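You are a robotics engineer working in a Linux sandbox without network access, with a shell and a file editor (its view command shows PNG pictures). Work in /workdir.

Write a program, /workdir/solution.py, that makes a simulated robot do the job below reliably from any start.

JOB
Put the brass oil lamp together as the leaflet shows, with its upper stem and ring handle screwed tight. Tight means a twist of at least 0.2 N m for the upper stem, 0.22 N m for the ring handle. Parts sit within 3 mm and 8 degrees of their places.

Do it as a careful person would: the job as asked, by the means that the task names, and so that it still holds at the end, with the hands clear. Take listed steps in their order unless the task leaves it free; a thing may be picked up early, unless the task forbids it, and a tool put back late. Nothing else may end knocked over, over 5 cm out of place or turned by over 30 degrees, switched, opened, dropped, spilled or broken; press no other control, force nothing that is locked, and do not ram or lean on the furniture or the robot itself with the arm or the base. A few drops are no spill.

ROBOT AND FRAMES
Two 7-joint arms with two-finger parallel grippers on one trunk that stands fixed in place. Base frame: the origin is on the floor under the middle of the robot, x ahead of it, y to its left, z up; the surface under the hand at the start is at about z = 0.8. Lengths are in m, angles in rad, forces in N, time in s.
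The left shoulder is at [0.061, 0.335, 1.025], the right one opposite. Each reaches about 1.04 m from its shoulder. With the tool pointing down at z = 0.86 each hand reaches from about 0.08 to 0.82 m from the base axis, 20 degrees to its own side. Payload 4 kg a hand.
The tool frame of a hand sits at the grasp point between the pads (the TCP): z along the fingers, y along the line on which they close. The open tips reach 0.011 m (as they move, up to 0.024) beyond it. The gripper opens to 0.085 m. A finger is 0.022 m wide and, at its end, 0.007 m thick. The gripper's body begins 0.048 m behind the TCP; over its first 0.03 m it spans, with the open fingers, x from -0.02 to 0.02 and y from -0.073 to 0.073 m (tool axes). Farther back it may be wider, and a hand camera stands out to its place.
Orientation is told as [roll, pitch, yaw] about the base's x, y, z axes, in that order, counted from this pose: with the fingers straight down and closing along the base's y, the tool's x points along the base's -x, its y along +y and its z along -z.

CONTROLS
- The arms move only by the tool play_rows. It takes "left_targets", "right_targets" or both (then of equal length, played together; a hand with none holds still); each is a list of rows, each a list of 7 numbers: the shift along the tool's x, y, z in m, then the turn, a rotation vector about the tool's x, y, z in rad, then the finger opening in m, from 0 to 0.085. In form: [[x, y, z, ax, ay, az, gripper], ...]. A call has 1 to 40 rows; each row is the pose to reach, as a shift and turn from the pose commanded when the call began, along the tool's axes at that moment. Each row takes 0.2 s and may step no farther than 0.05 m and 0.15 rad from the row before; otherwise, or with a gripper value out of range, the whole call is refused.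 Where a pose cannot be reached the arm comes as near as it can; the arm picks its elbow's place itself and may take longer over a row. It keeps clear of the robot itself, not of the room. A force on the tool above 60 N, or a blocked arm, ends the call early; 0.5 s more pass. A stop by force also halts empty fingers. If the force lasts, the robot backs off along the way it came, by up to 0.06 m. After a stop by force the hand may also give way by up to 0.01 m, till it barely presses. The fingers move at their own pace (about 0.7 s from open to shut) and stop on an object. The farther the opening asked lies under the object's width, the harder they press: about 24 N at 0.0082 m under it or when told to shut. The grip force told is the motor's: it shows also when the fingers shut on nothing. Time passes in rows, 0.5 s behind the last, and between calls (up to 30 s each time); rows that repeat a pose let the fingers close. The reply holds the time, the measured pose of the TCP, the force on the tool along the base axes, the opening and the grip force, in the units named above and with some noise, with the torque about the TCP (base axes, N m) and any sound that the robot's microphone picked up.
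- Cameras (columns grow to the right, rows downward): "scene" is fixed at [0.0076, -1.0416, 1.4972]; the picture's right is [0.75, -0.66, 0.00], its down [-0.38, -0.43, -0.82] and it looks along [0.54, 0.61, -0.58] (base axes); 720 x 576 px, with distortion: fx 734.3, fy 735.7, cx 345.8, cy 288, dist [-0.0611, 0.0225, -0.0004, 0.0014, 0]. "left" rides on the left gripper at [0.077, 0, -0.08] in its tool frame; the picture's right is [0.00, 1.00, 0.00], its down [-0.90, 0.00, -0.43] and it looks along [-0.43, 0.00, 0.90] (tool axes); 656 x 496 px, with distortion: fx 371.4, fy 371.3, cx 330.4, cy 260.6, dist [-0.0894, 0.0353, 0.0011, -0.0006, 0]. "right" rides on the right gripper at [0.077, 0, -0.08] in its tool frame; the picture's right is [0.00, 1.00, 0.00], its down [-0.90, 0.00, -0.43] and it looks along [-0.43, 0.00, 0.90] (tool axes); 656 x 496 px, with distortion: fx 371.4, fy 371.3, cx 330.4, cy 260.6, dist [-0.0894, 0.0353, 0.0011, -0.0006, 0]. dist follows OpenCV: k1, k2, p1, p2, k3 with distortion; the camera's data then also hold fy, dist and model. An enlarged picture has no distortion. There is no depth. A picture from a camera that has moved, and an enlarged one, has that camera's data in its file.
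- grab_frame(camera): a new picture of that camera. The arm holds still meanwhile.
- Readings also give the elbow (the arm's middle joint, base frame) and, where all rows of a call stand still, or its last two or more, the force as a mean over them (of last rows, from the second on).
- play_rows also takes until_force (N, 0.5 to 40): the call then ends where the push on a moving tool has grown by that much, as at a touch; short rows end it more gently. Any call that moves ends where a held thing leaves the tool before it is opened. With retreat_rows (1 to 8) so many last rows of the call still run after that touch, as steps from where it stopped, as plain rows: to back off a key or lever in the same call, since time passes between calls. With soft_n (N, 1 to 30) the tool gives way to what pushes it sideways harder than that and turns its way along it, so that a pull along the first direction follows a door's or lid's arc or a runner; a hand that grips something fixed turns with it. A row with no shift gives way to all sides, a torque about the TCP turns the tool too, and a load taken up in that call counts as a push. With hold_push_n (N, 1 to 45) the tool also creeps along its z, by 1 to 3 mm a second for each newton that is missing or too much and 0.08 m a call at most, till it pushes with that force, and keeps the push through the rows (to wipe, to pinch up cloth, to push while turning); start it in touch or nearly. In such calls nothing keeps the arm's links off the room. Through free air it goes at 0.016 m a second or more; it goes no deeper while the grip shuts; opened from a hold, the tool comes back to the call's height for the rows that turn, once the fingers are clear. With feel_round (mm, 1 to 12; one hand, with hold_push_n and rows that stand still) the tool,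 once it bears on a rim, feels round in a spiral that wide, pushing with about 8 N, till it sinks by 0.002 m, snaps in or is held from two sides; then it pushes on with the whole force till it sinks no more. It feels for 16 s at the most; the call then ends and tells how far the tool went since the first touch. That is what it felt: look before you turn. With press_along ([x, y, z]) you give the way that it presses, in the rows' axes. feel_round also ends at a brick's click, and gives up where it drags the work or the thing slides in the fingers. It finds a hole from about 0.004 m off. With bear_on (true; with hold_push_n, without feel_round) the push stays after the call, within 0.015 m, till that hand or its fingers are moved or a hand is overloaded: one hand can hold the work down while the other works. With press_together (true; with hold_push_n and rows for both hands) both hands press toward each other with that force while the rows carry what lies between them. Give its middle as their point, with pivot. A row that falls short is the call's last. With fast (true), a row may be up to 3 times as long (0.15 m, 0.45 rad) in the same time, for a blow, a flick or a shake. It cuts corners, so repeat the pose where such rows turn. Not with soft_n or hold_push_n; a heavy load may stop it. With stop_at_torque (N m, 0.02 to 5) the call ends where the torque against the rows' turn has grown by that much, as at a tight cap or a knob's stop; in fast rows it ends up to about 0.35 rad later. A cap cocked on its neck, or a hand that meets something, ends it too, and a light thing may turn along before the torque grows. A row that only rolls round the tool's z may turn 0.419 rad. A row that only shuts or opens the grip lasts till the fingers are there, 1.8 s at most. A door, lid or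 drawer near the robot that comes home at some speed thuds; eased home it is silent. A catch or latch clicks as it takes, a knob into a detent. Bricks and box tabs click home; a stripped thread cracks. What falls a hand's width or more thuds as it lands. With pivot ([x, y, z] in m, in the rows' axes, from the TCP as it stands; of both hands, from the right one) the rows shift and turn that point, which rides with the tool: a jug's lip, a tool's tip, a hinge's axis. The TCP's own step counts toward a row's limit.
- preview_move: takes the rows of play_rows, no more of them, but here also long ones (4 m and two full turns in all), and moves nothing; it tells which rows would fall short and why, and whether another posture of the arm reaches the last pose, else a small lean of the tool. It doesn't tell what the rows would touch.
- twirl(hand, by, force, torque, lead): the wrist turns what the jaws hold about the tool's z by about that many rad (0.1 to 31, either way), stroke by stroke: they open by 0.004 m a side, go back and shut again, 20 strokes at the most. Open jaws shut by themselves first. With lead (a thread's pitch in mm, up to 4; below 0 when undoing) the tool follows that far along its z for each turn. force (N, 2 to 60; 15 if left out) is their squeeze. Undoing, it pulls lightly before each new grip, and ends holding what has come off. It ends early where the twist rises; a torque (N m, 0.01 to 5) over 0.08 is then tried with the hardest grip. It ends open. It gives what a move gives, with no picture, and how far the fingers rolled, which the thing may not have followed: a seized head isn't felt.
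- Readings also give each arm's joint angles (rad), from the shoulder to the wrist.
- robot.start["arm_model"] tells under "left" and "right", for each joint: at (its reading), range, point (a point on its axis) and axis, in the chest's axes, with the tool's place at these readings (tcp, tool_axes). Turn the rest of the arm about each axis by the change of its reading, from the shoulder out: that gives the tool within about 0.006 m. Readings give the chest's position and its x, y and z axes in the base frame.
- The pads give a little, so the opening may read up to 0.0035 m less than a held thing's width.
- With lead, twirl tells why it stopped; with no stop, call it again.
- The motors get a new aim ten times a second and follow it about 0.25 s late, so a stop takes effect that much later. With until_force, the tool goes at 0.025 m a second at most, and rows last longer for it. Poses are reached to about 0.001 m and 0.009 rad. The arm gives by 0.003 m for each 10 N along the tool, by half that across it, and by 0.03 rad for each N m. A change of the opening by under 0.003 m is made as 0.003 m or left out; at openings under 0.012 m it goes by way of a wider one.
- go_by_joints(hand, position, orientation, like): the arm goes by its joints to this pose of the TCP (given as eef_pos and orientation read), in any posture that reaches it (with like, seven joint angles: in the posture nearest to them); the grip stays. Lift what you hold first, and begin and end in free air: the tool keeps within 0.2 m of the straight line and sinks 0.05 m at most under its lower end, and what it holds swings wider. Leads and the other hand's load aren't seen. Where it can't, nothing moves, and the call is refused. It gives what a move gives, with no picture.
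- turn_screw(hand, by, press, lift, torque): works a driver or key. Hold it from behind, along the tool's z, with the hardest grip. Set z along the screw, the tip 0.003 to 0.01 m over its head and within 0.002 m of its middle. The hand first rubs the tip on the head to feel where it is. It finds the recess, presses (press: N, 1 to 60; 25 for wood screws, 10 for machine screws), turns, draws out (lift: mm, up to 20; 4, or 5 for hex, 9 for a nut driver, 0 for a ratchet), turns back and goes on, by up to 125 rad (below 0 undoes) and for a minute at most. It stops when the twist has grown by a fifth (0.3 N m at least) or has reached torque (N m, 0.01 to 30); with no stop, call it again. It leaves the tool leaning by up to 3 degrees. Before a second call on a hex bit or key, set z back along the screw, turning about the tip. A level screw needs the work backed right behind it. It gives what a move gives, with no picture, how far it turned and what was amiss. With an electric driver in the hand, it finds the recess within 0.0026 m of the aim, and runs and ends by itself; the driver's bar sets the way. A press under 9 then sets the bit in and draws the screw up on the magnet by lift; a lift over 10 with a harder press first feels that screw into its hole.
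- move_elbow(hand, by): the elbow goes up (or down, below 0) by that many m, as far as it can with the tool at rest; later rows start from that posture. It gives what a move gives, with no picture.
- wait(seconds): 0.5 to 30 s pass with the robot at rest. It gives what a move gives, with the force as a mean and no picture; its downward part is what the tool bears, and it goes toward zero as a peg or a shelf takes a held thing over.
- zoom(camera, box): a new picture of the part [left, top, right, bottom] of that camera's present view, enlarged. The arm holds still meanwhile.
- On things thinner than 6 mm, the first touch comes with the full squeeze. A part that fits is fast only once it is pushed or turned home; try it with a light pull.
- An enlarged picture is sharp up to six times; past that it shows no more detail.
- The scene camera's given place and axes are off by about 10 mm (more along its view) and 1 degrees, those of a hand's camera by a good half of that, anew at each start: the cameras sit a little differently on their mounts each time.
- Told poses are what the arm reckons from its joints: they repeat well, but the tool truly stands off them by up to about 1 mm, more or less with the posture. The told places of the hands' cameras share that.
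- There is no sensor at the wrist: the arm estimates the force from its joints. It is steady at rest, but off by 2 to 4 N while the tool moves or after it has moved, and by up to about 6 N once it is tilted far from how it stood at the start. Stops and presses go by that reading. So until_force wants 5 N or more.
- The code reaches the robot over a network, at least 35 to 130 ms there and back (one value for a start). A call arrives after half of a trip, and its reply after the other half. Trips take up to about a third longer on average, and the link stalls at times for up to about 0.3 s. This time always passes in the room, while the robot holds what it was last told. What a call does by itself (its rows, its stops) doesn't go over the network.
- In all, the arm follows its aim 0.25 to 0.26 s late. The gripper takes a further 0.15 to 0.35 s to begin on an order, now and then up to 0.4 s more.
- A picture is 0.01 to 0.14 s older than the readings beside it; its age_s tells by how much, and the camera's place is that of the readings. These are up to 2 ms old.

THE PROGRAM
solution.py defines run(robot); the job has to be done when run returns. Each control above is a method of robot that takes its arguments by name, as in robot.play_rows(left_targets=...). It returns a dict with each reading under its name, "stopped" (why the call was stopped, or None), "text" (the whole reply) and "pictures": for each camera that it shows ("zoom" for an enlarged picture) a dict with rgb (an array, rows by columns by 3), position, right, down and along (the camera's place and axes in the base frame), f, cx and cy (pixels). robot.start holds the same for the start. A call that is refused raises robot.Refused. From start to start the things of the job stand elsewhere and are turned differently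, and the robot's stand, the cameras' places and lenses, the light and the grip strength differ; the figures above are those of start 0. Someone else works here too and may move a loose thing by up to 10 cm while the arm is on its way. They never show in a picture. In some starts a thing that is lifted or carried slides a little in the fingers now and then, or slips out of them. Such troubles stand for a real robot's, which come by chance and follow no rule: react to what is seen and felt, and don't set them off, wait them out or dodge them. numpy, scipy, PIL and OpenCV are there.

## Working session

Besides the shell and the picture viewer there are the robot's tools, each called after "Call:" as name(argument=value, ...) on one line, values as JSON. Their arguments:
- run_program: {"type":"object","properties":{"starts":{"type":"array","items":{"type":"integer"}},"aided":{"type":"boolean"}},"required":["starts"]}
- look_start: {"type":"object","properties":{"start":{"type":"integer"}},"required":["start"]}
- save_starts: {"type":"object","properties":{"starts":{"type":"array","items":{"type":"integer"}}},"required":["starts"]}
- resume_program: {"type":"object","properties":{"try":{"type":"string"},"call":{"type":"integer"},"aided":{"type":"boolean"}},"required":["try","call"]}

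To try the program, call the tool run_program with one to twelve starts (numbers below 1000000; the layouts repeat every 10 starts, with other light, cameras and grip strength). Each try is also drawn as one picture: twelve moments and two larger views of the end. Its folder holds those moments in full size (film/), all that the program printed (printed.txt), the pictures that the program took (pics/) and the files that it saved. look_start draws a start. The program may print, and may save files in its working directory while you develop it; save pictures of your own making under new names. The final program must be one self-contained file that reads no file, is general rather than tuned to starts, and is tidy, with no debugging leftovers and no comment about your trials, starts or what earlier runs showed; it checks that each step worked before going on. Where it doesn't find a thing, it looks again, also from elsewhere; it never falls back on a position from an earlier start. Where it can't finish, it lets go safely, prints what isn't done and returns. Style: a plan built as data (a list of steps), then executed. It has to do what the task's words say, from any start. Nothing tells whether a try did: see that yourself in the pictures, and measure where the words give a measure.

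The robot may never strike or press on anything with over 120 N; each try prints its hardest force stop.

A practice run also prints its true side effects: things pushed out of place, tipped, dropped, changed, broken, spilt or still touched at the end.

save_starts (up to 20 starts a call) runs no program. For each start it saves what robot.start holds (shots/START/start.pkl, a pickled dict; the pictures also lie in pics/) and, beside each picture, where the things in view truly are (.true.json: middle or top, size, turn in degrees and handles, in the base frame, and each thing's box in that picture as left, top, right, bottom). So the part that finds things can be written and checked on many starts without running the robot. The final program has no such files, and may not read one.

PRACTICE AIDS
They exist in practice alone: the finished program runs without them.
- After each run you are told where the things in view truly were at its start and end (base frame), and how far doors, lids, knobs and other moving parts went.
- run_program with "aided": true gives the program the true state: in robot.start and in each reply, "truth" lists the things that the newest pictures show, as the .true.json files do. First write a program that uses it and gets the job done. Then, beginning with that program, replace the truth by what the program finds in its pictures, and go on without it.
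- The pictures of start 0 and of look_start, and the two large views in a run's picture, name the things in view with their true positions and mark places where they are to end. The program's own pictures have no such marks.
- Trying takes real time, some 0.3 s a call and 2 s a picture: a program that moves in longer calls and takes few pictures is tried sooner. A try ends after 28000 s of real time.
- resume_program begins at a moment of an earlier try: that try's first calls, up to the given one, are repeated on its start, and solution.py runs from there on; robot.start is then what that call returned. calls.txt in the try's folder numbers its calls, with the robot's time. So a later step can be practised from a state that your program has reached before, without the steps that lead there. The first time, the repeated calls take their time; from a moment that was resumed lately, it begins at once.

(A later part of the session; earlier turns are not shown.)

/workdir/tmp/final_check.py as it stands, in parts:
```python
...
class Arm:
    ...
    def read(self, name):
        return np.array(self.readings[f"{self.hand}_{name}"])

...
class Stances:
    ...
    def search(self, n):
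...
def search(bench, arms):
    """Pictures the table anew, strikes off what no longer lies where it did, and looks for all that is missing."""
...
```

```bash
cd /workdir && cat src/k_grasp.py src/h_bench.py
```

```text
# ---------------------------------------------------------------- ways to hold a part

PAD_HALF, PAD_LENGTH, PAD_CORNER = 10.8 * MM, 37 * MM, 5.25 * MM
# Grips on a shade that has fallen flat: width and height in mm, turn of the closing line from across it in degrees, cost.
SHADE_EDGES = ((15, 3.5, 0, 0.0), (53.4, 49.5, 0, 0.8), (72.5, 36.25, 90, 1.0), (72.5, 36.25, -90, 1.0))


def on_pad(x, z):
    """How far inside the pad's outline a place lies, with z counted from the fingertip."""
    side, end = np.abs(x) - PAD_HALF + PAD_CORNER, z + PAD_CORNER
    out = np.hypot(np.maximum(side, 0), np.maximum(end, 0)) + np.minimum(np.maximum(side, end), 0)
    return np.minimum(PAD_CORNER - out, PAD_LENGTH + z)


@dataclass
class Holds:
    """Tool poses in a part's frame with the widths held and how poor each is; any of turns may be applied to them."""
    poses: np.ndarray
    widths: np.ndarray
    costs: np.ndarray
    turns: np.ndarray

    def __getitem__(self, some):
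        return Holds(self.poses[some], self.widths[some], self.costs[some], self.turns)

    def fitting(self, kind):
        """Those with which nothing but the pads comes near the part, the best first."""
        fits, openings = np.zeros(len(self.poses), bool), np.ceil(self.widths / MM) * MM + 3 * MM
        for opening in np.unique(openings):
            fits[openings == opening] = hand_room(self.poses[openings == opening], opening, kind.shape.cloud(2.5 * MM), 2 * MM) > 1 * MM
        return self[fits][np.argsort(self.costs[fits])]


def look_alikes(kind, steps=24):
    """The turns of a sort of part that make no difference to a grip."""
    count = kind.turns or steps
    turns = spin(np.arange(count) * 2 * np.pi / count)
    return np.r_[turns, turns @ pose(np.diag([1.0, -1.0, -1.0]), UP * kind.height)] if kind.flips else turns


def as_resting(thing):
    """The look-alike of a thing's pose that comes nearest to one of its sort's resting rotations."""
    poses = thing.T @ look_alikes(thing.kind, 360)
    return poses[(poses[:, 2, :3] @ np.array(resting(thing.kind))[:, 2].T).max(1).argmax()]


@functools.cache
def grasps(kind, rough=False):
    """The holds by a sort of part's listed grips, from all sides."""
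    rows, offsets = [], MM * np.array(list(itertools.product((-8, -5, -2.5, 0, 2.5, 5, 8), (2, 3.5, 5.5, 8, 13))))
    for (width, closing, low, high), pitch in itertools.product([*kind.grips, *kind.rough_grips * rough], range(-120, 181, 5)):
        tip, spots = fingertip(width * MM), np.outer(np.linspace(low, high, 5) * MM, UP)
        middle = pose(rot(UP * (closing - 90) * DEG) @ TOOL_DOWN @ rot(pitch * DEG * EY), spots[2])
        for across, depth in offsets[pitch % 2::2]:
            G = middle @ pose(p=(across, 0, depth - tip))
            x, _, z = apply(inv(G), spots).T
            margins = on_pad(x, z - tip)
            touch = ramp(margins, 0, 4.5 * MM).mean()
            if touch > 0.35 and (rough or margins.max() > 3 * MM):
                cost = 2.5 * (1 - touch) + ramp(margins.max(), 5.5 * MM, 3 * MM) + 10 * abs(across) + 0.25 * min(abs(pitch - 44) * DEG, 1.5)
                rows.append((G, width * MM, cost))
    return Holds(*map(np.array, zip(*rows)), look_alikes(kind)).fitting(kind)


@functools.cache
def edge_grasps():
    """The holds by a shade's edges with which the pads reach just past its faces."""
    rows = []
    for (width, height, turn, cost), pitch, depth in itertools.product(SHADE_EDGES, range(-160, 161, 5), (2.4, 3.2, 4.2, 6)):
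        R = rot(turn * DEG * EX) @ TOOL_DOWN @ rot(pitch * DEG * EY)
        down = R[0] * np.sign(R[0, 2])
        lowest = (np.clip(4 * down[0], -1, 1) * (PAD_HALF - PAD_CORNER), 0, fingertip(width * MM) - PAD_CORNER) + PAD_CORNER * down
        rows.append((pose(R, height * MM * UP) @ pose(p=depth * MM * down - lowest), width * MM, cost + 8 / depth + 0.3 * abs(down[0])))
    return Holds(*map(np.array, zip(*rows)), look_alikes(SHADE)).fitting(SHADE)


def pinches(thing, batches, count=1000):
    """Holds from above for a thing as it lies, wherever the two pads meet it squarely; good enough to shift it."""
    chance, T, shape = np.random.default_rng(0), as_resting(thing), thing.kind.shape
    points, found = shape.cloud(max(1.5 * MM, shape.radius / 20)).astype(np.float32), []
    for _ in range(batches):
        yaw, tilt, across, depth = chance.uniform((0, -50 * DEG, -9 * MM, 2 * MM), (2 * np.pi, 70 * DEG, 9 * MM, 12 * MM), (count, 4)).T
        lean = rot(np.outer(chance.normal(0, 7 * DEG, count), EX))
        tips = inv(T) @ tool_pose(apply(T, chance.choice(points, count)), yaw, tilt) @ pose(lean, np.c_[across, 0 * yaw, depth])
        x, y, z = np.moveaxis((points - tips[:, None, :3, 3].astype(np.float32)) @ tips[:, :3, :3].astype(np.float32), 2, 0)
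        margin = on_pad(x, z)
        ends, margins, centres = [], [], []
        for side in (y, -y):
            ends.append(np.where(margin > 0, side, -1).max(1))
            touched = (margin > 0) & (side > ends[-1][:, None] - 0.3 * MM)
            margins.append(np.where(touched, margin, 0).max(1))
            centres.append(np.c_[(x * touched).sum(1), (z * touched).sum(1)] / np.maximum(touched.sum(1), 1)[:, None])
        widths, margins = sum(ends), np.minimum(*margins)
        skew = np.linalg.norm(centres[0] - centres[1], axis=1) / np.maximum(widths, 5 * MM)
        good = (margins > 2 * MM) & (skew < 0.25) & (widths > 3.5 * MM) & (widths < WIDE_OPEN - 6 * MM)
        shift = np.c_[0 * yaw, (ends[0] - ends[1]) / 2, -fingertip(np.clip(widths, 0, WIDE_OPEN))]
        found.append([part[good] for part in (tips @ pose(p=shift), widths, 1.5 + 4 * skew + 2 * ramp(margins, 6 * MM, 2 * MM))])
    return Holds(*map(np.concatenate, zip(*found)), np.eye(4)[None]).fitting(thing.kind)


# ---------------------------------------------------------------- choosing how to take a part and put it down

BACK_OFF = np.array([8, 18, 30, 45]) * MM
OVER_GROUND, BESIDE_THINGS = 0.8 * MM, 1.5 * MM
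ON_GROUND = -2.2 * MM  # a flat thing is only caught with the fingertips resting on the table


@dataclass
class Goal:
    """Poses at which a part is held, how far it goes straight up from them, and a cost for the tool's poses there."""
    poses: np.ndarray
    rise: float
    cost: callable = lambda tools: 0.0


@dataclass
class Stance:
    """How the hand stands at a part: it comes or goes open by way of back, and laden by way of above."""
    cost: float
    tool: np.ndarray
    part: np.ndarray
    opening: float
    back: np.ndarray
    above: np.ndarray
    q_back: np.ndarray
    q_above: np.ndarray


class Stances:
    """All the ways in which one arm can hold a part at a goal."""

    def __init__(self, bench, arm, thing, goal, holds, widths):
        self.bench, self.arm, self.kind, poses = bench, arm, thing.kind, goal.poses
        self.poses, self.rise, self.widths = poses, goal.rise, widths
        self.tools, self.floor = poses @ holds[:, None], ON_GROUND if thing.kind is SHADE else OVER_GROUND
        middles = (poses @ pose(p=thing.kind.shape.middle))[:, :3, 3]
        lowest = np.array([(tools[:, 2, :3] @ self.corners(n).T).min(1) + tools[:, 2, 3] for n, tools in enumerate(self.tools)])
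        free = lowest > bench.ground(middles, -0.015) + self.floor
        _, first, group = np.unique(np.c_[holds[:, :3, :3].reshape(-1, 9), widths].round(3) + 0.0, True, True, axis=0)
        reach = np.full((len(first), len(poses)), np.inf)
        np.minimum.at(reach, group.ravel(), np.where(free, 0, np.inf))
        for some in np.array_split(np.argwhere(reach == 0), 1 + reach.size // 2000):
            reach[tuple(some.T)] = self.reaches(self.tools[first[some[:, 0]], some[:, 1]])[1].min(1) if len(some) else 0
        self.rough = np.where(free, reach[group.ravel()] + goal.cost(self.tools), np.inf)
        self.bound = self.rough.min(1)
        points = np.concatenate([bench.cloud([thing]), Space.of_arm(arm.other, arm.other.rest, Space.MARGIN)])
        away = cKDTree(middles).query(points)[0]
        self.points = np.r_[points[away < 0.08], thin_out(points[(away >= 0.08) & (away < 0.45)], 8 * MM)]
        self.tree = cKDTree(self.points)
        self.found = {}

    def corners(self, n):
        return hand_corners(round(self.widths[n] + 2 * MM, 3))

    def reaches(self, tools):
        """Postures for tool poses with their costs; those that the arm has failed to get to cost more."""
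        q, low = self.arm.chain.postures(tools)
        high = self.arm.chain.postures(shifted(tools, UP * self.rise))[1]
        shunned = sum(2 * ramp(effort(q, other), 1.0, 0.3) for other in self.arm.shunned)
        across = 3 * ramp(SIDE[self.arm.hand] * tools[:, 1:2, 3], -0.15, -0.35)
        return q, (low + high) / 2 + 0.08 * effort(q, self.arm.q) + across + shunned

    def best(self, n):
        """The best stance with the n-th hold, or None."""
        if n not in self.found:
            self.found[n] = self.search(n)
        return self.found[n]

    def search(self, n):
        options = np.argsort(self.rough[n])[:min(40, np.isfinite(self.rough[n]).sum())]
        clear = self.bench.above_ground(self.tools[n, options], self.corners(n))
        options, clear = options[clear > self.floor], clear[clear > self.floor]
        room = hand_room(self.tools[n, options], self.widths[n] + 6 * MM, self.points, 10 * MM)
        costs = np.where(room > BESIDE_THINGS, self.rough[n, options] + ramp(clear, 3.5 * MM, OVER_GROUND) ** 2, np.inf)
        bounds, best = costs + self.cramped(room), None
        for k in np.argsort(bounds)[:4]:
            if bounds[k] < (best.cost if best else np.inf):
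                stance = self.checked(n, options[k], costs[k])
                best = stance if stance and (not best or stance.cost < best.cost) else best
        return best

    @staticmethod
    def cramped(room):
        return ramp(room, 10 * MM, BESIDE_THINGS) ** 2

    def follow(self, q, tools):
        """The postures along these tool poses if they are easy and free, else None."""
        chain = self.arm.chain
        path = chain.follow(q, tools)
        if path is None or np.isinf(chain.strain(path)).any():
            return None
        return path if self.tree.query(chain.spine(path), distance_upper_bound=0.08)[0].min() > 0.07 else None

    def checked(self, n, k, base_cost):
        tool, width = self.tools[n, k], self.widths[n]
        above = shifted(tool, np.outer(np.linspace(0, self.rise, 2 + int(self.rise / 0.015)), UP))
        laden = hand_room(above, width, self.points, 10 * MM).min()
        (q,), (costs,) = self.reaches(tool[None])
        paths = (self.follow(start, above[[0, len(above) // 2, -1]]) for start in q[np.argsort(costs)[:min(3, np.isfinite(costs).sum())]])
        rising = next((path for path in paths if path is not None), None) if laden > BESIDE_THINGS else None
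        if rising is None:
            return None
        own, best = apply(self.poses[k], self.kind.shape.cloud(3 * MM)), None
        ways = [(-tool[:3, 2], 0.0), (UP, 0.1)]
        ways += [(tool[:3, 0], 0.5), (-tool[:3, 0], 0.5)] if self.rise == 0 else []
        for spare, (way, extra) in itertools.product((18 * MM, 11 * MM, 6 * MM), ways):
            cost = base_cost + extra + 0.7 * ramp(spare, 18 * MM, 6 * MM) ** 2
            if best and cost + self.cramped(laden) >= best.cost:
                continue
            opening, back = min(width + spare, WIDE_OPEN), shifted(tool, np.outer(np.r_[0, BACK_OFF], way))
            room = min(hand_room(back, opening, self.points, 10 * MM).min(), hand_room(back[1:], opening, own, 3 * MM).min() * 4,
                       self.bench.above_ground(back, hand_corners(opening)).min() * 10, laden)
            cost += self.cramped(room)
            leaving = self.follow(rising[0], back[-1:]) if room > BESIDE_THINGS and not (best and cost >= best.cost) else None
            if leaving is not None:
                best = Stance(cost, tool, self.poses[k], opening, back[-1], above[-1], leaving[-1], rising[-1])
        return best


@dataclass
class Transfer:
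    cost: float
    arm: Arm
    thing: Thing
    hold: np.ndarray
    width: float
    pick: Stance
    place: Stance


def plan_transfer(bench, arm, thing, holds, goals, beat=np.inf):
    """The best way for one arm to take a thing by one of these holds to one of these goals, or None."""
    T = as_resting(thing)
    lever = np.cross(T[2, :3], thing.kind.shape.cloud(3 * MM).mean(0) - (holds.poses @ pose(p=0.012 * UP))[:, :3, 3])
    costs = holds.costs + np.linalg.norm(lever, axis=1) / 0.05 * (abs(T[2, 2]) < 0.8 or len(holds.turns) == 1)
    tried = sum((holds.poses[:, :3, :3] * hold[:3, :3]).sum((1, 2)) > 1 + 2 * np.cos(30 * DEG)
                for kind, hand, hold in bench.tried if kind is thing.kind and hand == arm.hand)
    costs = costs + 0.6 * tried ** 3
    picks, best = Stances(bench, arm, thing, Goal(T @ holds.turns, 0.035), holds.poses, holds.widths), None
    for goal in goals:
        some = [n for n in np.nonzero(costs + picks.bound < beat)[0] if picks.found.get(n, True)]
        if not some:
            break
        places = Stances(bench, arm, thing, goal, holds.poses[some], holds.widths[some])
        bound = (costs + picks.bound)[some] + places.bound
        for m in np.argsort(bound):
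            if bound[m] >= beat:
                break
            n = some[m]
            pick = picks.best(n)
            place = pick and costs[n] + pick.cost + places.bound[m] < beat and places.best(m)
            cost = costs[n] + pick.cost + place.cost + 0.15 * max(effort(pick.q_above, place.q_above) - 1.5, 0) if place else np.inf
            if cost < beat:
                best = Transfer(cost, arm, thing, holds.poses[n], holds.widths[n], pick, place)
                beat = 0.9 * best.cost - 0.1
    return best


# ---------------------------------------------------------------- what stands on the table, and ways round it

MAT_THICKNESS = 14 * MM
SHADE_BLOCK = Shape(prism(oblong(8, 13.5), 0, 13))
FIELD_ORIGIN, FIELD_SIZE = np.array([0.36, -0.64]), np.array([0.70, 1.28])


class Bench:
    """The table with its mats, the lamp's parts and everything else that is in the way."""

    def __init__(self):
        self.table, self.edge = 0.8, (0.0, 0.0)
        self.mats, self.blocks, self.things, self.unseated = [], [], [], []
        self.clutter, self.spot, self.done, self.tried = np.empty((0, 3)), None, {}, []

    def part(self, kind):
        return next(thing for thing in self.things if thing.kind is kind)

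    @property
    def loose(self):
        return [thing for thing in self.things if thing not in self.done.values()]

    @property
    def missing(self):
        """The sorts of part whose place is not known, once for each piece."""
        return [kind for kind in KINDS for _ in range(kind.count - sum(thing.kind is kind for thing in self.things))]

    def add(self, thing):
        """Notes a part, and the block that holds it if it is a standing shade."""
        self.things.append(thing)
        T = pose(spin(heading(thing.T))[:3, :3], (*thing.T[:2, 3], self.table + MAT_THICKNESS))
        known = any(np.linalg.norm((block - T)[:2, 3]) < 0.01 for _, block in self.blocks)
        if thing.kind is SHADE and thing.T[2, 2] > 0.95 and not known:
            self.blocks.append((SHADE_BLOCK, T))

    def move(self, part, T):
        """Notes where a part stands; those that it bears go with it."""
        for thing in self.things:
            if thing.host is part:
                self.move(thing, T @ inv(part.T) @ thing.T)
        part.T = T

    def slide_lamp(self, by):
        foot = self.part(FOOT)
        self.move(foot, shifted(foot.T, by * (1, 1, 0)))

    def with_clutter(self, clutter):
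        bench = copy.copy(self)
        bench.clutter = clutter
        return bench

    def trimmed(self, point, trim):
        """This bench with the clutter, whose outline errs on the large side, set back from a point by trim."""
        return self.with_clutter(self.clutter + trim * unit((self.clutter - point) * (1, 1, 0)))

    def drop_lost(self):
        """Strikes off the parts that have gone astray and the steps done with them; tells whether there were any.

        Those from the lamp may still hang near their seats, so these places are kept in mind till they are found.
        """
        lost = [thing for thing in self.things if thing.lost]
        self.things = [thing for thing in self.things if not thing.lost]
        self.done = {step: thing for step, thing in self.done.items() if thing not in lost}
        self.unseated = [thing for thing in (*self.unseated, *lost) if thing.host and thing.kind in self.missing]
        return bool(lost)

    def ground(self, points, border=3 * MM):
        """The height of the table or mat under these points."""
        unseen = (np.abs(points[..., 1]) > FIELD_SIZE[1] / 2) | (points[..., 0] > FIELD_ORIGIN[0] + FIELD_SIZE[0] - 0.05)
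        height = self.table + np.where(points[..., 0] > np.polyval(self.edge, points[..., 1]) - 0.02, 0.33 * unseen, -0.15)
        for shape, T in self.mats:
            over = (np.abs(apply(inv(T), points)[..., :2]) < shape.high[:2] + border).all(-1)
            height[over] = self.table + MAT_THICKNESS
        return height

    def bodies(self, without=()):
        return self.mats + self.blocks + [thing.body for thing in self.things if thing not in without]

    def cloud(self, without=(), cell=3 * MM):
        bodies = self.bodies(without)[len(self.mats):]
        y = np.arange(-0.6, 0.6, 0.01)
        edges = [np.c_[np.polyval(self.edge, y) - 0.01, y, self.table + 0 * y]]
        edges += [apply(T, shape.edge_at[shape.edge_at[:, 2] > 0.013][::2]) for shape, T in self.mats]
        return np.concatenate([self.clutter, *edges] + [apply(T, shape.cloud(cell)) for shape, T in bodies])

    def above_ground(self, tools, points):
        """For each tool pose, how high the lowest of these points of the tool stands."""
        at = points @ np.swapaxes(tools[:, :3, :3], 1, 2) + tools[:, None, :3, 3]
        return (at[..., 2] - self.ground(at)).min(1)


class Space:
    """The free space round one arm, as the bench stands now."""
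    MARGIN = 22 * MM

    def __init__(self, bench, arm):
        self.bench, self.arm = bench, arm
        unseated = [apply(thing.T, thing.kind.shape.cloud(6 * MM)) for thing in bench.unseated if thing.kind in bench.missing]
        self.points = np.concatenate([bench.cloud([arm.load], 6 * MM), self.of_arm(arm.other, arm.other.q), *unseated])
        self.tree = cKDTree(self.points)
        self.load = apply(arm.hold, arm.load.kind.shape.cloud(8 * MM)) if arm.load else np.empty((0, 3))
        self.gap = max(arm.gap, arm.grip)
        self.headroom = max((kind.height for kind in bench.missing), default=0.0)

    @staticmethod
    def of_arm(arm, q, spare=0.0):
        """Points round an arm and its hand, with room to spare."""
        shell = unit([d for d in itertools.product((-1, 0, 1), repeat=3) if any(d)])
        links = arm.chain.spine(q[None])[0][:, None] + (0.075 + spare) * shell
        hand = apply(arm.chain.forward(q[None])[0][0], hand_corners(WIDE_OPEN))[::3, None] + (0.035 + spare) * shell[::2]
        return thin_out(np.concatenate([links.reshape(-1, 3), hand.reshape(-1, 3)]), 0.015)

    def distance(self, points, most):
        return np.minimum(self.tree.query(points, distance_upper_bound=most)[0], most).min(-1, initial=most)

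    def rooms(self, q):
        """How far hand, load and arm stay from the things and from the ground, in rows with a column for each posture."""
        tools, spine = self.arm.chain.forward(q)[0], self.arm.chain.spine(q)
        load = self.load @ np.swapaxes(tools[:, :3, :3], 1, 2) + tools[:, None, :3, 3]
        return np.array([hand_room(tools, self.gap, self.points), self.distance(load, 0.03),
                         self.bench.above_ground(tools, np.r_[hand_corners(self.gap), self.load]) - self.headroom,
                         self.distance(spine, 0.1) - 0.06, (spine[..., 2] - self.bench.ground(spine)).min(1) - 0.06])

    def room(self, q):
        return self.rooms(q).min(0)

    def raised(self, q):
        """Postures with the tool drawn back or lifted from where it is at q, and drawn in as far as the reach asks."""
        chain = self.arm.chain
        T = chain.forward(q[None])[0][0]
        inward = unit((apply(chain.chest, chain.shoulder) - T[:3, 3]) * (1, 1, 0))
        rises = self.bench.table + np.array([0.12, 0.2, 0.3, 0.4]) - T[2, 3]
        for shift in [-0.06 * T[:3, 2], 0.04 * UP, *np.outer(rises[rises > 0.05], UP)]:
            for back in (0.0, 0.04, 0.09, 0.16):
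                path = chain.follow(q, between(T, shifted(T, shift + back * inward), 0.06))
                if path is not None and np.isfinite(chain.strain(path[-1])):
                    yield path[-1]
                    break

    def scattered(self, start, goal, count=6000):
        """Postures strewn ever wider round the straight way from start to goal, clear of the trunk and over the table."""
        chain, chance = self.arm.chain, np.random.default_rng(len(self.arm.trail))
        q = start + (goal - start) * chance.random((count, 1)) + chance.normal(0, np.linspace(0.3, 0.8, count)[:, None], (count, 7))
        tools, _, joints = chain.forward(q)
        within = (np.abs(tools[:, :3, 3] - (0.6, 0.25 * chain.side, self.bench.table + 0.35)) < (0.28, 0.35, 0.25)).all(1)
        return q[np.isfinite(chain.strain(q)) & within & (joints[:, 5, 0] > 0.25) & (joints[:, 3, 1] * chain.side > 0.2)][:400]

    def route(self, start, goal):
        """Postures from start to goal between which the joints may go evenly, or None."""
        chain = self.arm.chain
        ends = chain.forward(np.array([start, goal]))[0][:, :3, 3]
        rooms = self.rooms(np.array([start, goal]))[:, None]
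        at_ends = np.minimum(rooms, np.maximum(rooms.min(0), 8 * MM)) - 3 * MM
        widening = 0.1 + 0.3 * ramp(at_ends, 0, -20 * MM)

        def advance(a, b):
            """The last posture with room round it on the way from a to b; near the ends less room will do."""
            q = np.linspace(a, b, 3 + int(np.abs(b - a) @ (30, 30, 25, 25, 14, 14, 5)))
            away = np.linalg.norm(chain.forward(q)[0][:, None, :3, 3] - ends, axis=-1)
            needed = np.minimum((at_ends + widening * away).min(2), self.MARGIN)
            for first in range(1, len(q), 12):
                tight = (self.rooms(q[first:first + 12]) < needed[:, first:first + 12]).any(0)
                if tight.any():
                    return q[max(first + tight.argmax() - 2, 0)]
            return b

        def grow(tree, target):
            way = min(tree, key=lambda way: effort(way[-1], target))
            tree.append([*way, advance(way[-1], target)])
            return tree[-1]

        def shortened(way):
            far = next(k for k in range(len(way) - 1, 0, -1) if k == 1 or advance(way[0], way[k]) is way[k])
            return [way[0], *(shortened(way[far:]) if far < len(way) - 1 else way[-1:])]

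        if advance(start, goal) is goal:
            return [start, goal]
        trees = [[[end]] + [[end, q] for q in self.raised(end) if advance(end, q) is q] for end in (start, goal)]
        for out, home in sorted(itertools.product(*trees), key=lambda pair: way_length(pair[0] + pair[1][::-1]))[1:]:
            if advance(out[-1], home[-1]) is home[-1]:
                return out + home[::-1]
        for target in (*self.raised((start + goal) / 2), *self.arm.trail[:-7:-1], *self.scattered(start, goal)):
            for side in (0, 1):
                grown = grow(trees[side], target)
                met = grow(trees[1 - side], grown[-1])
                if met[-1] is grown[-1]:
                    return shortened((grown + met[-2::-1])[::1 - 2 * side])
        return None


def way_length(postures):
    return sum(effort(a, b) + 0.3 for a, b in zip(postures, postures[1:]))


def effort(a, b):
    """A measure of the way between postures."""
    return np.linalg.norm((b - a) * (1, 1, 1, 1, 0.7, 0.7, 0.5), axis=-1)


def go_evenly(arm, goal):
    """Takes the arm towards a posture with all joints moving evenly; tells whether it has kept to that way."""
    start = arm.q
    arm.trail.append(start)
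    pieces = int(np.ceil(np.abs(goal - start) @ (1, 1, 1, 1, 0.6, 0.6, 0.2) / 2.5))
    for q in np.linspace(start, goal, pieces + 1)[1:]:
        hop(arm, q)
        if effort(arm.q, q) > 0.4:
            note("strayed", arm.q - q)  # dev
            return False
    return True


def hop(arm, q):
    """Goes to a posture by rows if they lead there as well, else by the joints."""
    tools = arm.chain.forward(np.linspace(arm.q, q, 3 + int(10 * np.abs(q - arm.q).sum())))[0]
    tools = shifted(tools, arm.T[:3, 3] - tools[0, :3, 3])
    by_rows = arm.chain.follow(arm.q, tools[1::3]) if np.abs(q - arm.q).max() < 0.9 else None
    if by_rows is None or np.abs(by_rows[-1] - q).max() > 0.2:
        with contextlib.suppress(Refusal):
            return arm.swing_to(q)
    arm.rows(spaced(tools))


def spaced(tools, step=0.03, turn=0.11):
    """Poses along a path, as far apart as a row may go."""
    D = inv(tools[:-1]) @ tools[1:]
    length = np.maximum(np.linalg.norm(D[:, :3, 3], axis=1) / step, np.linalg.norm(rotvec(D[:, :3, :3]), axis=1) / turn)
    total = np.r_[0, np.cumsum(length + 1e-6)]
    at = np.linspace(0, total[-1], int(total[-1]) + 2)[1:]
    return pose(Slerp(total, Rotation.from_matrix(tools[:, :3, :3]))(at).as_matrix(),
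                np.stack([np.interp(at, total, tools[:, k, 3]) for k in range(3)], 1))
```

```bash
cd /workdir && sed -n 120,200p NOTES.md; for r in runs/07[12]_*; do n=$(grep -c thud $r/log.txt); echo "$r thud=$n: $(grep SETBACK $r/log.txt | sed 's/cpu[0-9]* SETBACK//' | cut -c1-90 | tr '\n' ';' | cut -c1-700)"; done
```

```text
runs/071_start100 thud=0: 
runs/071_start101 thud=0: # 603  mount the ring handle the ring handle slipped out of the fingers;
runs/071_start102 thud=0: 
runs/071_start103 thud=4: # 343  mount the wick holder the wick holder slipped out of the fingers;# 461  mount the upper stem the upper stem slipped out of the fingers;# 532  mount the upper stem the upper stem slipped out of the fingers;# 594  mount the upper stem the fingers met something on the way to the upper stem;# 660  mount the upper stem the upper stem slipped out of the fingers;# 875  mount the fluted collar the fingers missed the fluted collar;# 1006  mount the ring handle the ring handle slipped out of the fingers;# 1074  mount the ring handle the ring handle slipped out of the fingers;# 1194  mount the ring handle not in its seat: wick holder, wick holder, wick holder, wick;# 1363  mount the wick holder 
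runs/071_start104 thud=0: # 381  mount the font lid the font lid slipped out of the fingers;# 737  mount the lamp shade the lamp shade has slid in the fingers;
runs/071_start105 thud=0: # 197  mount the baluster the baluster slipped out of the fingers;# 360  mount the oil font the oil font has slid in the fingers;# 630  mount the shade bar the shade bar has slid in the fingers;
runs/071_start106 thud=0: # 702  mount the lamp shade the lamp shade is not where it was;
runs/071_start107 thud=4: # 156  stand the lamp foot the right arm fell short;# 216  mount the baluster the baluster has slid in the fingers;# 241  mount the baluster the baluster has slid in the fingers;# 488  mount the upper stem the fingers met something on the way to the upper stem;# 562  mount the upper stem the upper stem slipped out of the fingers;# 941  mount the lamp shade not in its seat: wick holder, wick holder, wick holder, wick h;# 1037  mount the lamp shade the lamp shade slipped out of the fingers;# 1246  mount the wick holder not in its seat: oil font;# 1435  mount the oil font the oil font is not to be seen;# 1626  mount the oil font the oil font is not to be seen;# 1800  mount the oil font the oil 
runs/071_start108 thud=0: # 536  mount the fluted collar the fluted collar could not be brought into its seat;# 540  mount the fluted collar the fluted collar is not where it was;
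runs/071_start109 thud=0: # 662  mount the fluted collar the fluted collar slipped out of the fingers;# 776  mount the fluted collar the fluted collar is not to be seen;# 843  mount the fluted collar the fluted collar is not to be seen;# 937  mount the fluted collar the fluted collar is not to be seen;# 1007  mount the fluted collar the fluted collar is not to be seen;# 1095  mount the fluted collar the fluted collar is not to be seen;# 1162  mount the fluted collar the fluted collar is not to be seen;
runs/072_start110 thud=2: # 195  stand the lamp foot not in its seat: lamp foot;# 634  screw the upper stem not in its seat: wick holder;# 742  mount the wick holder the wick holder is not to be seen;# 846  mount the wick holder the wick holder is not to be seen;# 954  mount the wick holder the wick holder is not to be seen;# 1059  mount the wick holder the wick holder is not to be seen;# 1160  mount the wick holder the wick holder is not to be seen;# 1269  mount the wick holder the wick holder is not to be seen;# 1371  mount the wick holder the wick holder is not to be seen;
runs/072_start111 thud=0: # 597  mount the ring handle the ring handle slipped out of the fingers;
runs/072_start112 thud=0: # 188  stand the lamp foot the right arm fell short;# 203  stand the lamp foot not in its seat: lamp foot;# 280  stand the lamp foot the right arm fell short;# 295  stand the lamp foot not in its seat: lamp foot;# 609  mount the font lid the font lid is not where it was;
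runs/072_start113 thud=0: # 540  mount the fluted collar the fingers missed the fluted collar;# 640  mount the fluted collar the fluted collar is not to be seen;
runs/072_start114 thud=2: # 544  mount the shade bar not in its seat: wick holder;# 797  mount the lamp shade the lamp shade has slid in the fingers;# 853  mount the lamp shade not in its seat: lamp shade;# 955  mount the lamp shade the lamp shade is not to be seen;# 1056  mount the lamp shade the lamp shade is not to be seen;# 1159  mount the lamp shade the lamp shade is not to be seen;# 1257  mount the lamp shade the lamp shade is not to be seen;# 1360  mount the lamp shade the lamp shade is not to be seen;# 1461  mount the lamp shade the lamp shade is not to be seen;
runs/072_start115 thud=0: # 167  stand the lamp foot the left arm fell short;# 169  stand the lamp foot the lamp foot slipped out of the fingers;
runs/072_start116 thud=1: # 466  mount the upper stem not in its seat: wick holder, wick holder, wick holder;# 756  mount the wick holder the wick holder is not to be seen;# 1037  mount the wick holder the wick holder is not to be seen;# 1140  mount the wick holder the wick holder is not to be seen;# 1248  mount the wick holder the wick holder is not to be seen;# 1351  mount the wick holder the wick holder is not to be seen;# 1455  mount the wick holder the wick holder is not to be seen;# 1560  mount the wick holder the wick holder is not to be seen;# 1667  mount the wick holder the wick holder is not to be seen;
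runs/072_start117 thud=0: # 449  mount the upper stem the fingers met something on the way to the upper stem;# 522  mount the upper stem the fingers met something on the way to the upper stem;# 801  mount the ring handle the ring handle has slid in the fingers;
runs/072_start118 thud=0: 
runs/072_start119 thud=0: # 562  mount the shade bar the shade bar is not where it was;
```

```bash
cd /workdir && for r in 071_start103 071_start107 072_start110 072_start114 072_start116; do echo == $r; grep -n -B3 "thud" runs/$r/log.txt | cut -c1-210; done; ls src/../tmp/src_backup_0[67]* -d; diff -r tmp/src_backup_071 tmp/src_backup_072 | grep '^[<>]' | cut -c1-170 | head -70
```

```text
== 071_start103
1500-1152 t2169 play_rows r n3 [ 5.39 -0.29 -0.55 -0.09  0.18  0.01  0.  ]  -> [ 523.9  -61.5 1047.9] F [ 2.1 -7.8 -2. ] M [ 0.06 -0.07  0.26] gap 22.8/41 
1501-# 1152 cpu188 over [ 0.08 -0.22  0.52]
1502-1153 t2172 play_rows r n12 [11.49  0.16 -0.79 -0.09  0.24  0.05  0.  ] {'until_force': 6} -> [ 525.1  -65.9 1037.8] F [  0.2 -13.    0.3] M [ 0.02 -0.14 -0.1 ] gap 13.6/41 stopped in row 12 (right hand): T
1503:    TEXT heard: thud, thud, thud
1504-# 1153 cpu188 entry True [ 1.28 -4.62 -5.58]
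1505-1154 zoom l {'box': [269, 225, 382, 310]}
1506-1155 t2174 play_rows r n1 [ 0.  0.  0.  0.  0.  0. 40.]  -> [ 527.7  -66.2 1037. ] F [ 1.2 -7.7 -0.9] M [-0.11 -0.08  0.08] gap 40.0/0 
1507:    TEXT heard: thud, thud
--
2387-# 1861 cpu451 CHECKPOINT trouble
2388-1862 t3729 play_rows l n2 [ 14.51  -0.01 -13.52   0.1   -4.53   8.3    0.  ]  -> [548.8  23.1 982.8] F [  1.3  -1.4 -22.3] M [ 0.36 -0.11 -0.2 ] gap 17.6/41 
2389-1863 t3730 play_rows l n1 [27.45  1.8  -9.76  0.85  2.34  0.12  0.  ]  -> [ 540.1    8.7 1005.6] F [  2.1   0.3 -23.9] M [ 0.12 -0.19 -0.1 ] gap 17.2/42 
2390:    TEXT heard: thud
--
2559-2003 zoom l {'box': [247, 132, 401, 248]}
2560-2004 t4018 play_rows l n15 [-215.52  271.04 -143.26  -12.92   -9.27   88.74   85.  ]  -> [ 657.8  182.3 1018.3] F [ 1.2  0.6 -0.2] M [0.06 0.06 0.23] gap 85.3/0 
2561-2005 t4022 play_rows l n15 [  80.82  224.28 -136.61    5.02   -8.85   90.29   85.  ]  -> [ 447.7   11.2 1068.4] F [-0.1  0.2 -0.6] M [0.1  0.04 0.  ] gap 85.3/0 
2562:    TEXT heard: thud, thud
== 071_start107
1309-# 913 cpu169 check upper stem [0.3  0.15] [ 55. 196.] [ 0.17 -0.16 -0.08] [-0. -0. -0.]
1310-# 913 cpu169 check shade bar [0.14 0.19] [415. 433.] [-0.01 -0.19  0.44] [0.   0.   0.12]
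1311-914 t1650 play_rows r n8 [-181.91   12.52 -107.14   10.72   19.73   -9.22    0.  ]  -> [ 580.6 -282.2 1082.3] F [1.4 0.4 2.6] M [-0.39  0.13  0.07] gap 2.0/19 
1312:    TEXT heard: thud, thud
--
1314-916 zoom r {'box': [348, 107, 477, 204]}
1315-917 zoom r {'box': [265, 139, 402, 243]}
1316-918 t1652 go_by_joints r {'position': [0.598, -0.229, 1.149]} -> [ 597.3 -228.8 1149.2] F [ 0.8 -0.8  1.5] M [-0.14  0.01 -0.03] gap 2.0/19 
1317:    TEXT heard: thud, thud, thud, thud
--
1461-1035 zoom r {'box': [218, 25, 376, 144]}
1462-1036 zoom r {'box': [247, 136, 402, 253]}
1463-1037 t1883 play_rows r n6 [-135.92   85.    -23.94    0.94  -24.47  -22.45    0.  ]  -> [ 570.8 -250.1 1046.5] F [2.2 0.4 1.4] M [-0.1   0.35  0.02] gap 0.0/20 stopped in row 6 (right hand): the held thing
1464:    TEXT heard: thud
1465-# 1037 cpu186 SETBACK mount the lamp shade the lamp shade slipped out of the fingers
1466-# 1037 cpu186 CHECKPOINT trouble
1467-1038 t1885 play_rows r n1 [ 0.  0.  0.  0.  0.  0. 85.]  -> [ 570.5 -249.9 1046.3] F [ 0.9 -1.2  0.1] M [0.16 0.09 0.02] gap 85.3/0 
1468:    TEXT heard: thud
== 072_start110
817-580 t988 play_rows r n8 [  -0.     -0.     -0.     -0.     -0.   -180.01   44.  ]  -> [616.4 -91.5 998.2] F [-0.3 -3.2  0.7] M [0.49 0.18 0.04] gap 43.9/0 
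818-581 t989 play_rows r n1 [ 0.56 -0.77  1.56  0.    0.    0.   44.  ]  -> [615.3 -89.8 996.8] F [ 0.7 -4.2  0.8] M [0.64 0.34 0.18] gap 43.9/0 
819-582 t991 play_rows r n1 [ 0.  0.  0.  0.  0.  0. 23.]  -> [616.1 -90.1 996.9] F [ 0.2 -2.3  0.8] M [0.34 0.17 0.26] gap 25.5/19 
820:    TEXT heard: thud
821-583 t994 play_rows r n8 [  0.     0.     0.     0.     0.   180.01  23.  ] {'stop_at_torque': 0.25} -> [615.5 -91.2 996.2] F [ 0.4 -5.3  0.5] M [0.31 0.35 0.14] gap 25.5/18 
822:    TEXT heard: thud, thud, thud, thud
== 072_start114
689-483 t748 play_rows r n1 [ 0.  0.  0.  0.  0.  0. 23.]  -> [573.6 -89.6 995. ] F [-1.1 -3.  -1.1] M [0.19 0.04 0.12] gap 25.3/19 
690-484 t750 play_rows r n8 [  0.     0.     0.     0.     0.   180.01  23.  ] {'stop_at_torque': 0.25} -> [573.9 -89.8 994.5] F [-1.8 -5.3  1.2] M [ 0.06 -0.16  0.24] gap 25.3/18 
691-485 t752 play_rows r n1 [ 0.  0.  0.  0.  0.  0. 44.]  -> [573.8 -89.6 994.5] F [ 0.2 -0.5  0.4] M [ 0.2  -0.18  0.11] gap 43.5/0 
692:    TEXT heard: thud
--
1231-# 840 cpu111 slide False [0.33 0.32 1.21]
1232-841 zoom l {'box': [228, 183, 351, 276]}
1233-842 t1424 play_rows r n1 [ 0.  0.  0.  0.  0.  0. 20.]  -> [ 522.2  -61.3 1071.2] F [-1.3 -0.8  2.2] M [0.05 0.07 0.04] gap 20.0/0 
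1234:    TEXT heard: thud
== 072_start116
624-# 438 cpu77 slide False [-0.5   0.71  0.04]
625-439 zoom l {'box': [275, 164, 383, 246]}
626-440 t692 play_rows r n1 [ 0.   0.   0.   0.   0.   0.  25.6]  -> [ 592.4   54.1 1019.6] F [0.8 1.6 2.1] M [ 0.06 -0.22  0.12] gap 25.2/0 
627:    TEXT heard: thud, thud
src/../tmp/src_backup_070
src/../tmp/src_backup_072diff: tmp/src_backup_071: No such file or directory
```

```bash
cd /workdir && cat > tmp/t90.py <<'E'
import glob,re
for r in sorted(glob.glob('runs/05[01]_start*')+glob.glob('runs/07[12]_start*')):
    L=open(r+'/log.txt').read().split('\n')
    try: i=next(k for k,l in enumerate(L) if 'CHECKPOINT s10' in l)
    except StopIteration:
        continue
    j=max(k for k in range(i) if ' entry ' in L[k])
    seg=L[j-1:i]
    ent=L[j].split('entry')[1]
    F=re.search(r'F (\[.*?\])',L[j-1]).group(1)
    sl=[(l.split('slide')[1], re.search(r'F (\[.*?\])',L[j+k-1]).group(1)) for k,l in enumerate(L[j:i]) if ' slide ' in l]
    seat=[l for l in L[i:] if 'wring' in l and ' 0.60 0.25 ' in l]
    print(r[5:], ent, F, sl, 'seat', seat and seat[0].split('wound')[1].split()[0])
E
python3 tmp/t90.py
```

```text
050_start80  False [-0.18  0.11 -7.27] [-0.5 -0.5  5.3] [] seat 3.97
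050_start81  False [ 0.5  -0.28 -8.1 ] [ 1.7 -1.7 -0.9] [] seat 4.04
050_start82  False [-1.01 -0.19 -7.16] [-1.9  2.5  4.2] [] seat 4.14
050_start83  False [-0.09  0.17 -7.26] [-0.5  2.2  4.2] [] seat 4.19
050_start84  False [ 0.11 -0.33 -7.55] [1.7 1.  0.8] [] seat 4.00
050_start85  False [ 0.16  0.72 -7.2 ] [0.  3.7 3.8] [] seat 4.10
050_start86  False [ 0.03  0.21 -8.02] [ 3.1 -3.   1.2] [] seat 4.10
050_start87  False [ 0.49  0.31 -7.63] [-0.6 -1.3  7.4] [] seat 4.29
050_start88  False [ 0.18 -0.13 -7.45] [-1.1 -0.2  3.6] [] seat 4.10
050_start89  True [-0.22  1.   -5.62] [0.1 0.7 3.8] [] seat 4.43
051_start91  False [ 0.02 -0.15 -7.92] [-0.2  3.3  2.1] [] seat 4.03
051_start92  False [ 0.09 -0.58 -7.66] [ 2.1 -1.7 -4.4] [] seat 4.08
051_start93  False [-0.2  -0.63 -6.72] [-0.3 -0.9  0.4] [(' False [-0.3  -0.63  0.28]', '[-2.9 -3.2  3.7]')] seat 3.98
051_start94  False [-0.17  0.05 -7.36] [-0.8 -0.6 -0.7] [] seat 4.14
051_start95  False [-0.32  1.25 -7.06] [-2.2  1.5 -0.3] [] seat 4.46
051_start96  False [-0.18  0.66 -6.88] [0.8 0.5 1.2] [(' False [-0.18  0.66  0.02]', '[0.2 2.8 3.8]')] seat 4.03
051_start97  False [ 0.06 -0.19 -7.1 ] [ 1.3 -0.6  0.2] [] seat 3.93
051_start98  False [ 0.28 -0.71 -7.48] [ 0.3 -0.9  0. ] [] seat 4.05
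071_start100  False [ 0.16 -0.44 -7.21] [-0.7  0.   2.2] [] seat 4.09
071_start101  False [ 0.05 -0.12 -7.58] [0.5 1.3 1.1] [] seat 4.09
071_start102  False [ 0.16  0.1  -6.82] [-0.5 -3.8  3.4] [(' False [0.16 0.   0.18]', '[ 1.5 -2.5  5.4]')] seat 4.16
071_start103  False [ 0.31 -0.05 -7.55] [ 0.9 -0.8  0.7] [] seat 4.13
071_start104  False [ 0.22 -0.58 -7.5 ] [ 3.1 -0.6  1.7] [] seat 4.11
071_start105  False [-0.15  0.09 -7.21] [ 3.5 -0.3  3.4] [] seat 4.07
071_start106  False [-0.05  0.17 -7.16] [ 2.3  1.1 -0.2] [] seat 4.10
071_start107  False [-0.3   0.43 -7.33] [-0.2  1.8  5.5] [] seat 4.11
071_start108  False [ 0.24  0.13 -7.32] [-2.4  1.7 -0.7] [] seat 4.02
071_start109  False [ 0.02  0.4  -7.26] [ 2.2  1.7 -0.7] [] seat 4.03
072_start110  False [-0.61 -0.34 -7.5 ] [ 0.  -1.4 -1. ] [] seat 4.04
072_start111  True [ 0.27  0.1  -7.42] [-0.4 -1.  -2.4] [] seat 4.08
072_start112  False [-0.01  0.09 -7.6 ] [ 1.2 -3.2 -2.7] [] seat 4.39
072_start113  False [ 0.32  0.65 -7.03] [-0.6 -0.2 -0.3] [] seat 4.06
072_start114  False [-0.27 -0.37 -7.2 ] [ 1.  -4.   4.9] [] seat 4.07
072_start115  False [ 0.04 -0.57 -7.5 ] [-5.8 -3.9 -3.6] [] seat 4.09
072_start117  True [ 0.11  0.04 -7.34] [ 2.1  0.8 -1.9] [] seat 4.11
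072_start118  False [-0.34  0.41 -7.86] [-1.9 -1.5 -0.4] [] seat 4.06
072_start119  False [-0.53  0.76 -7.46] [-3.2  1.1  0.3] [] seat 3.95
```

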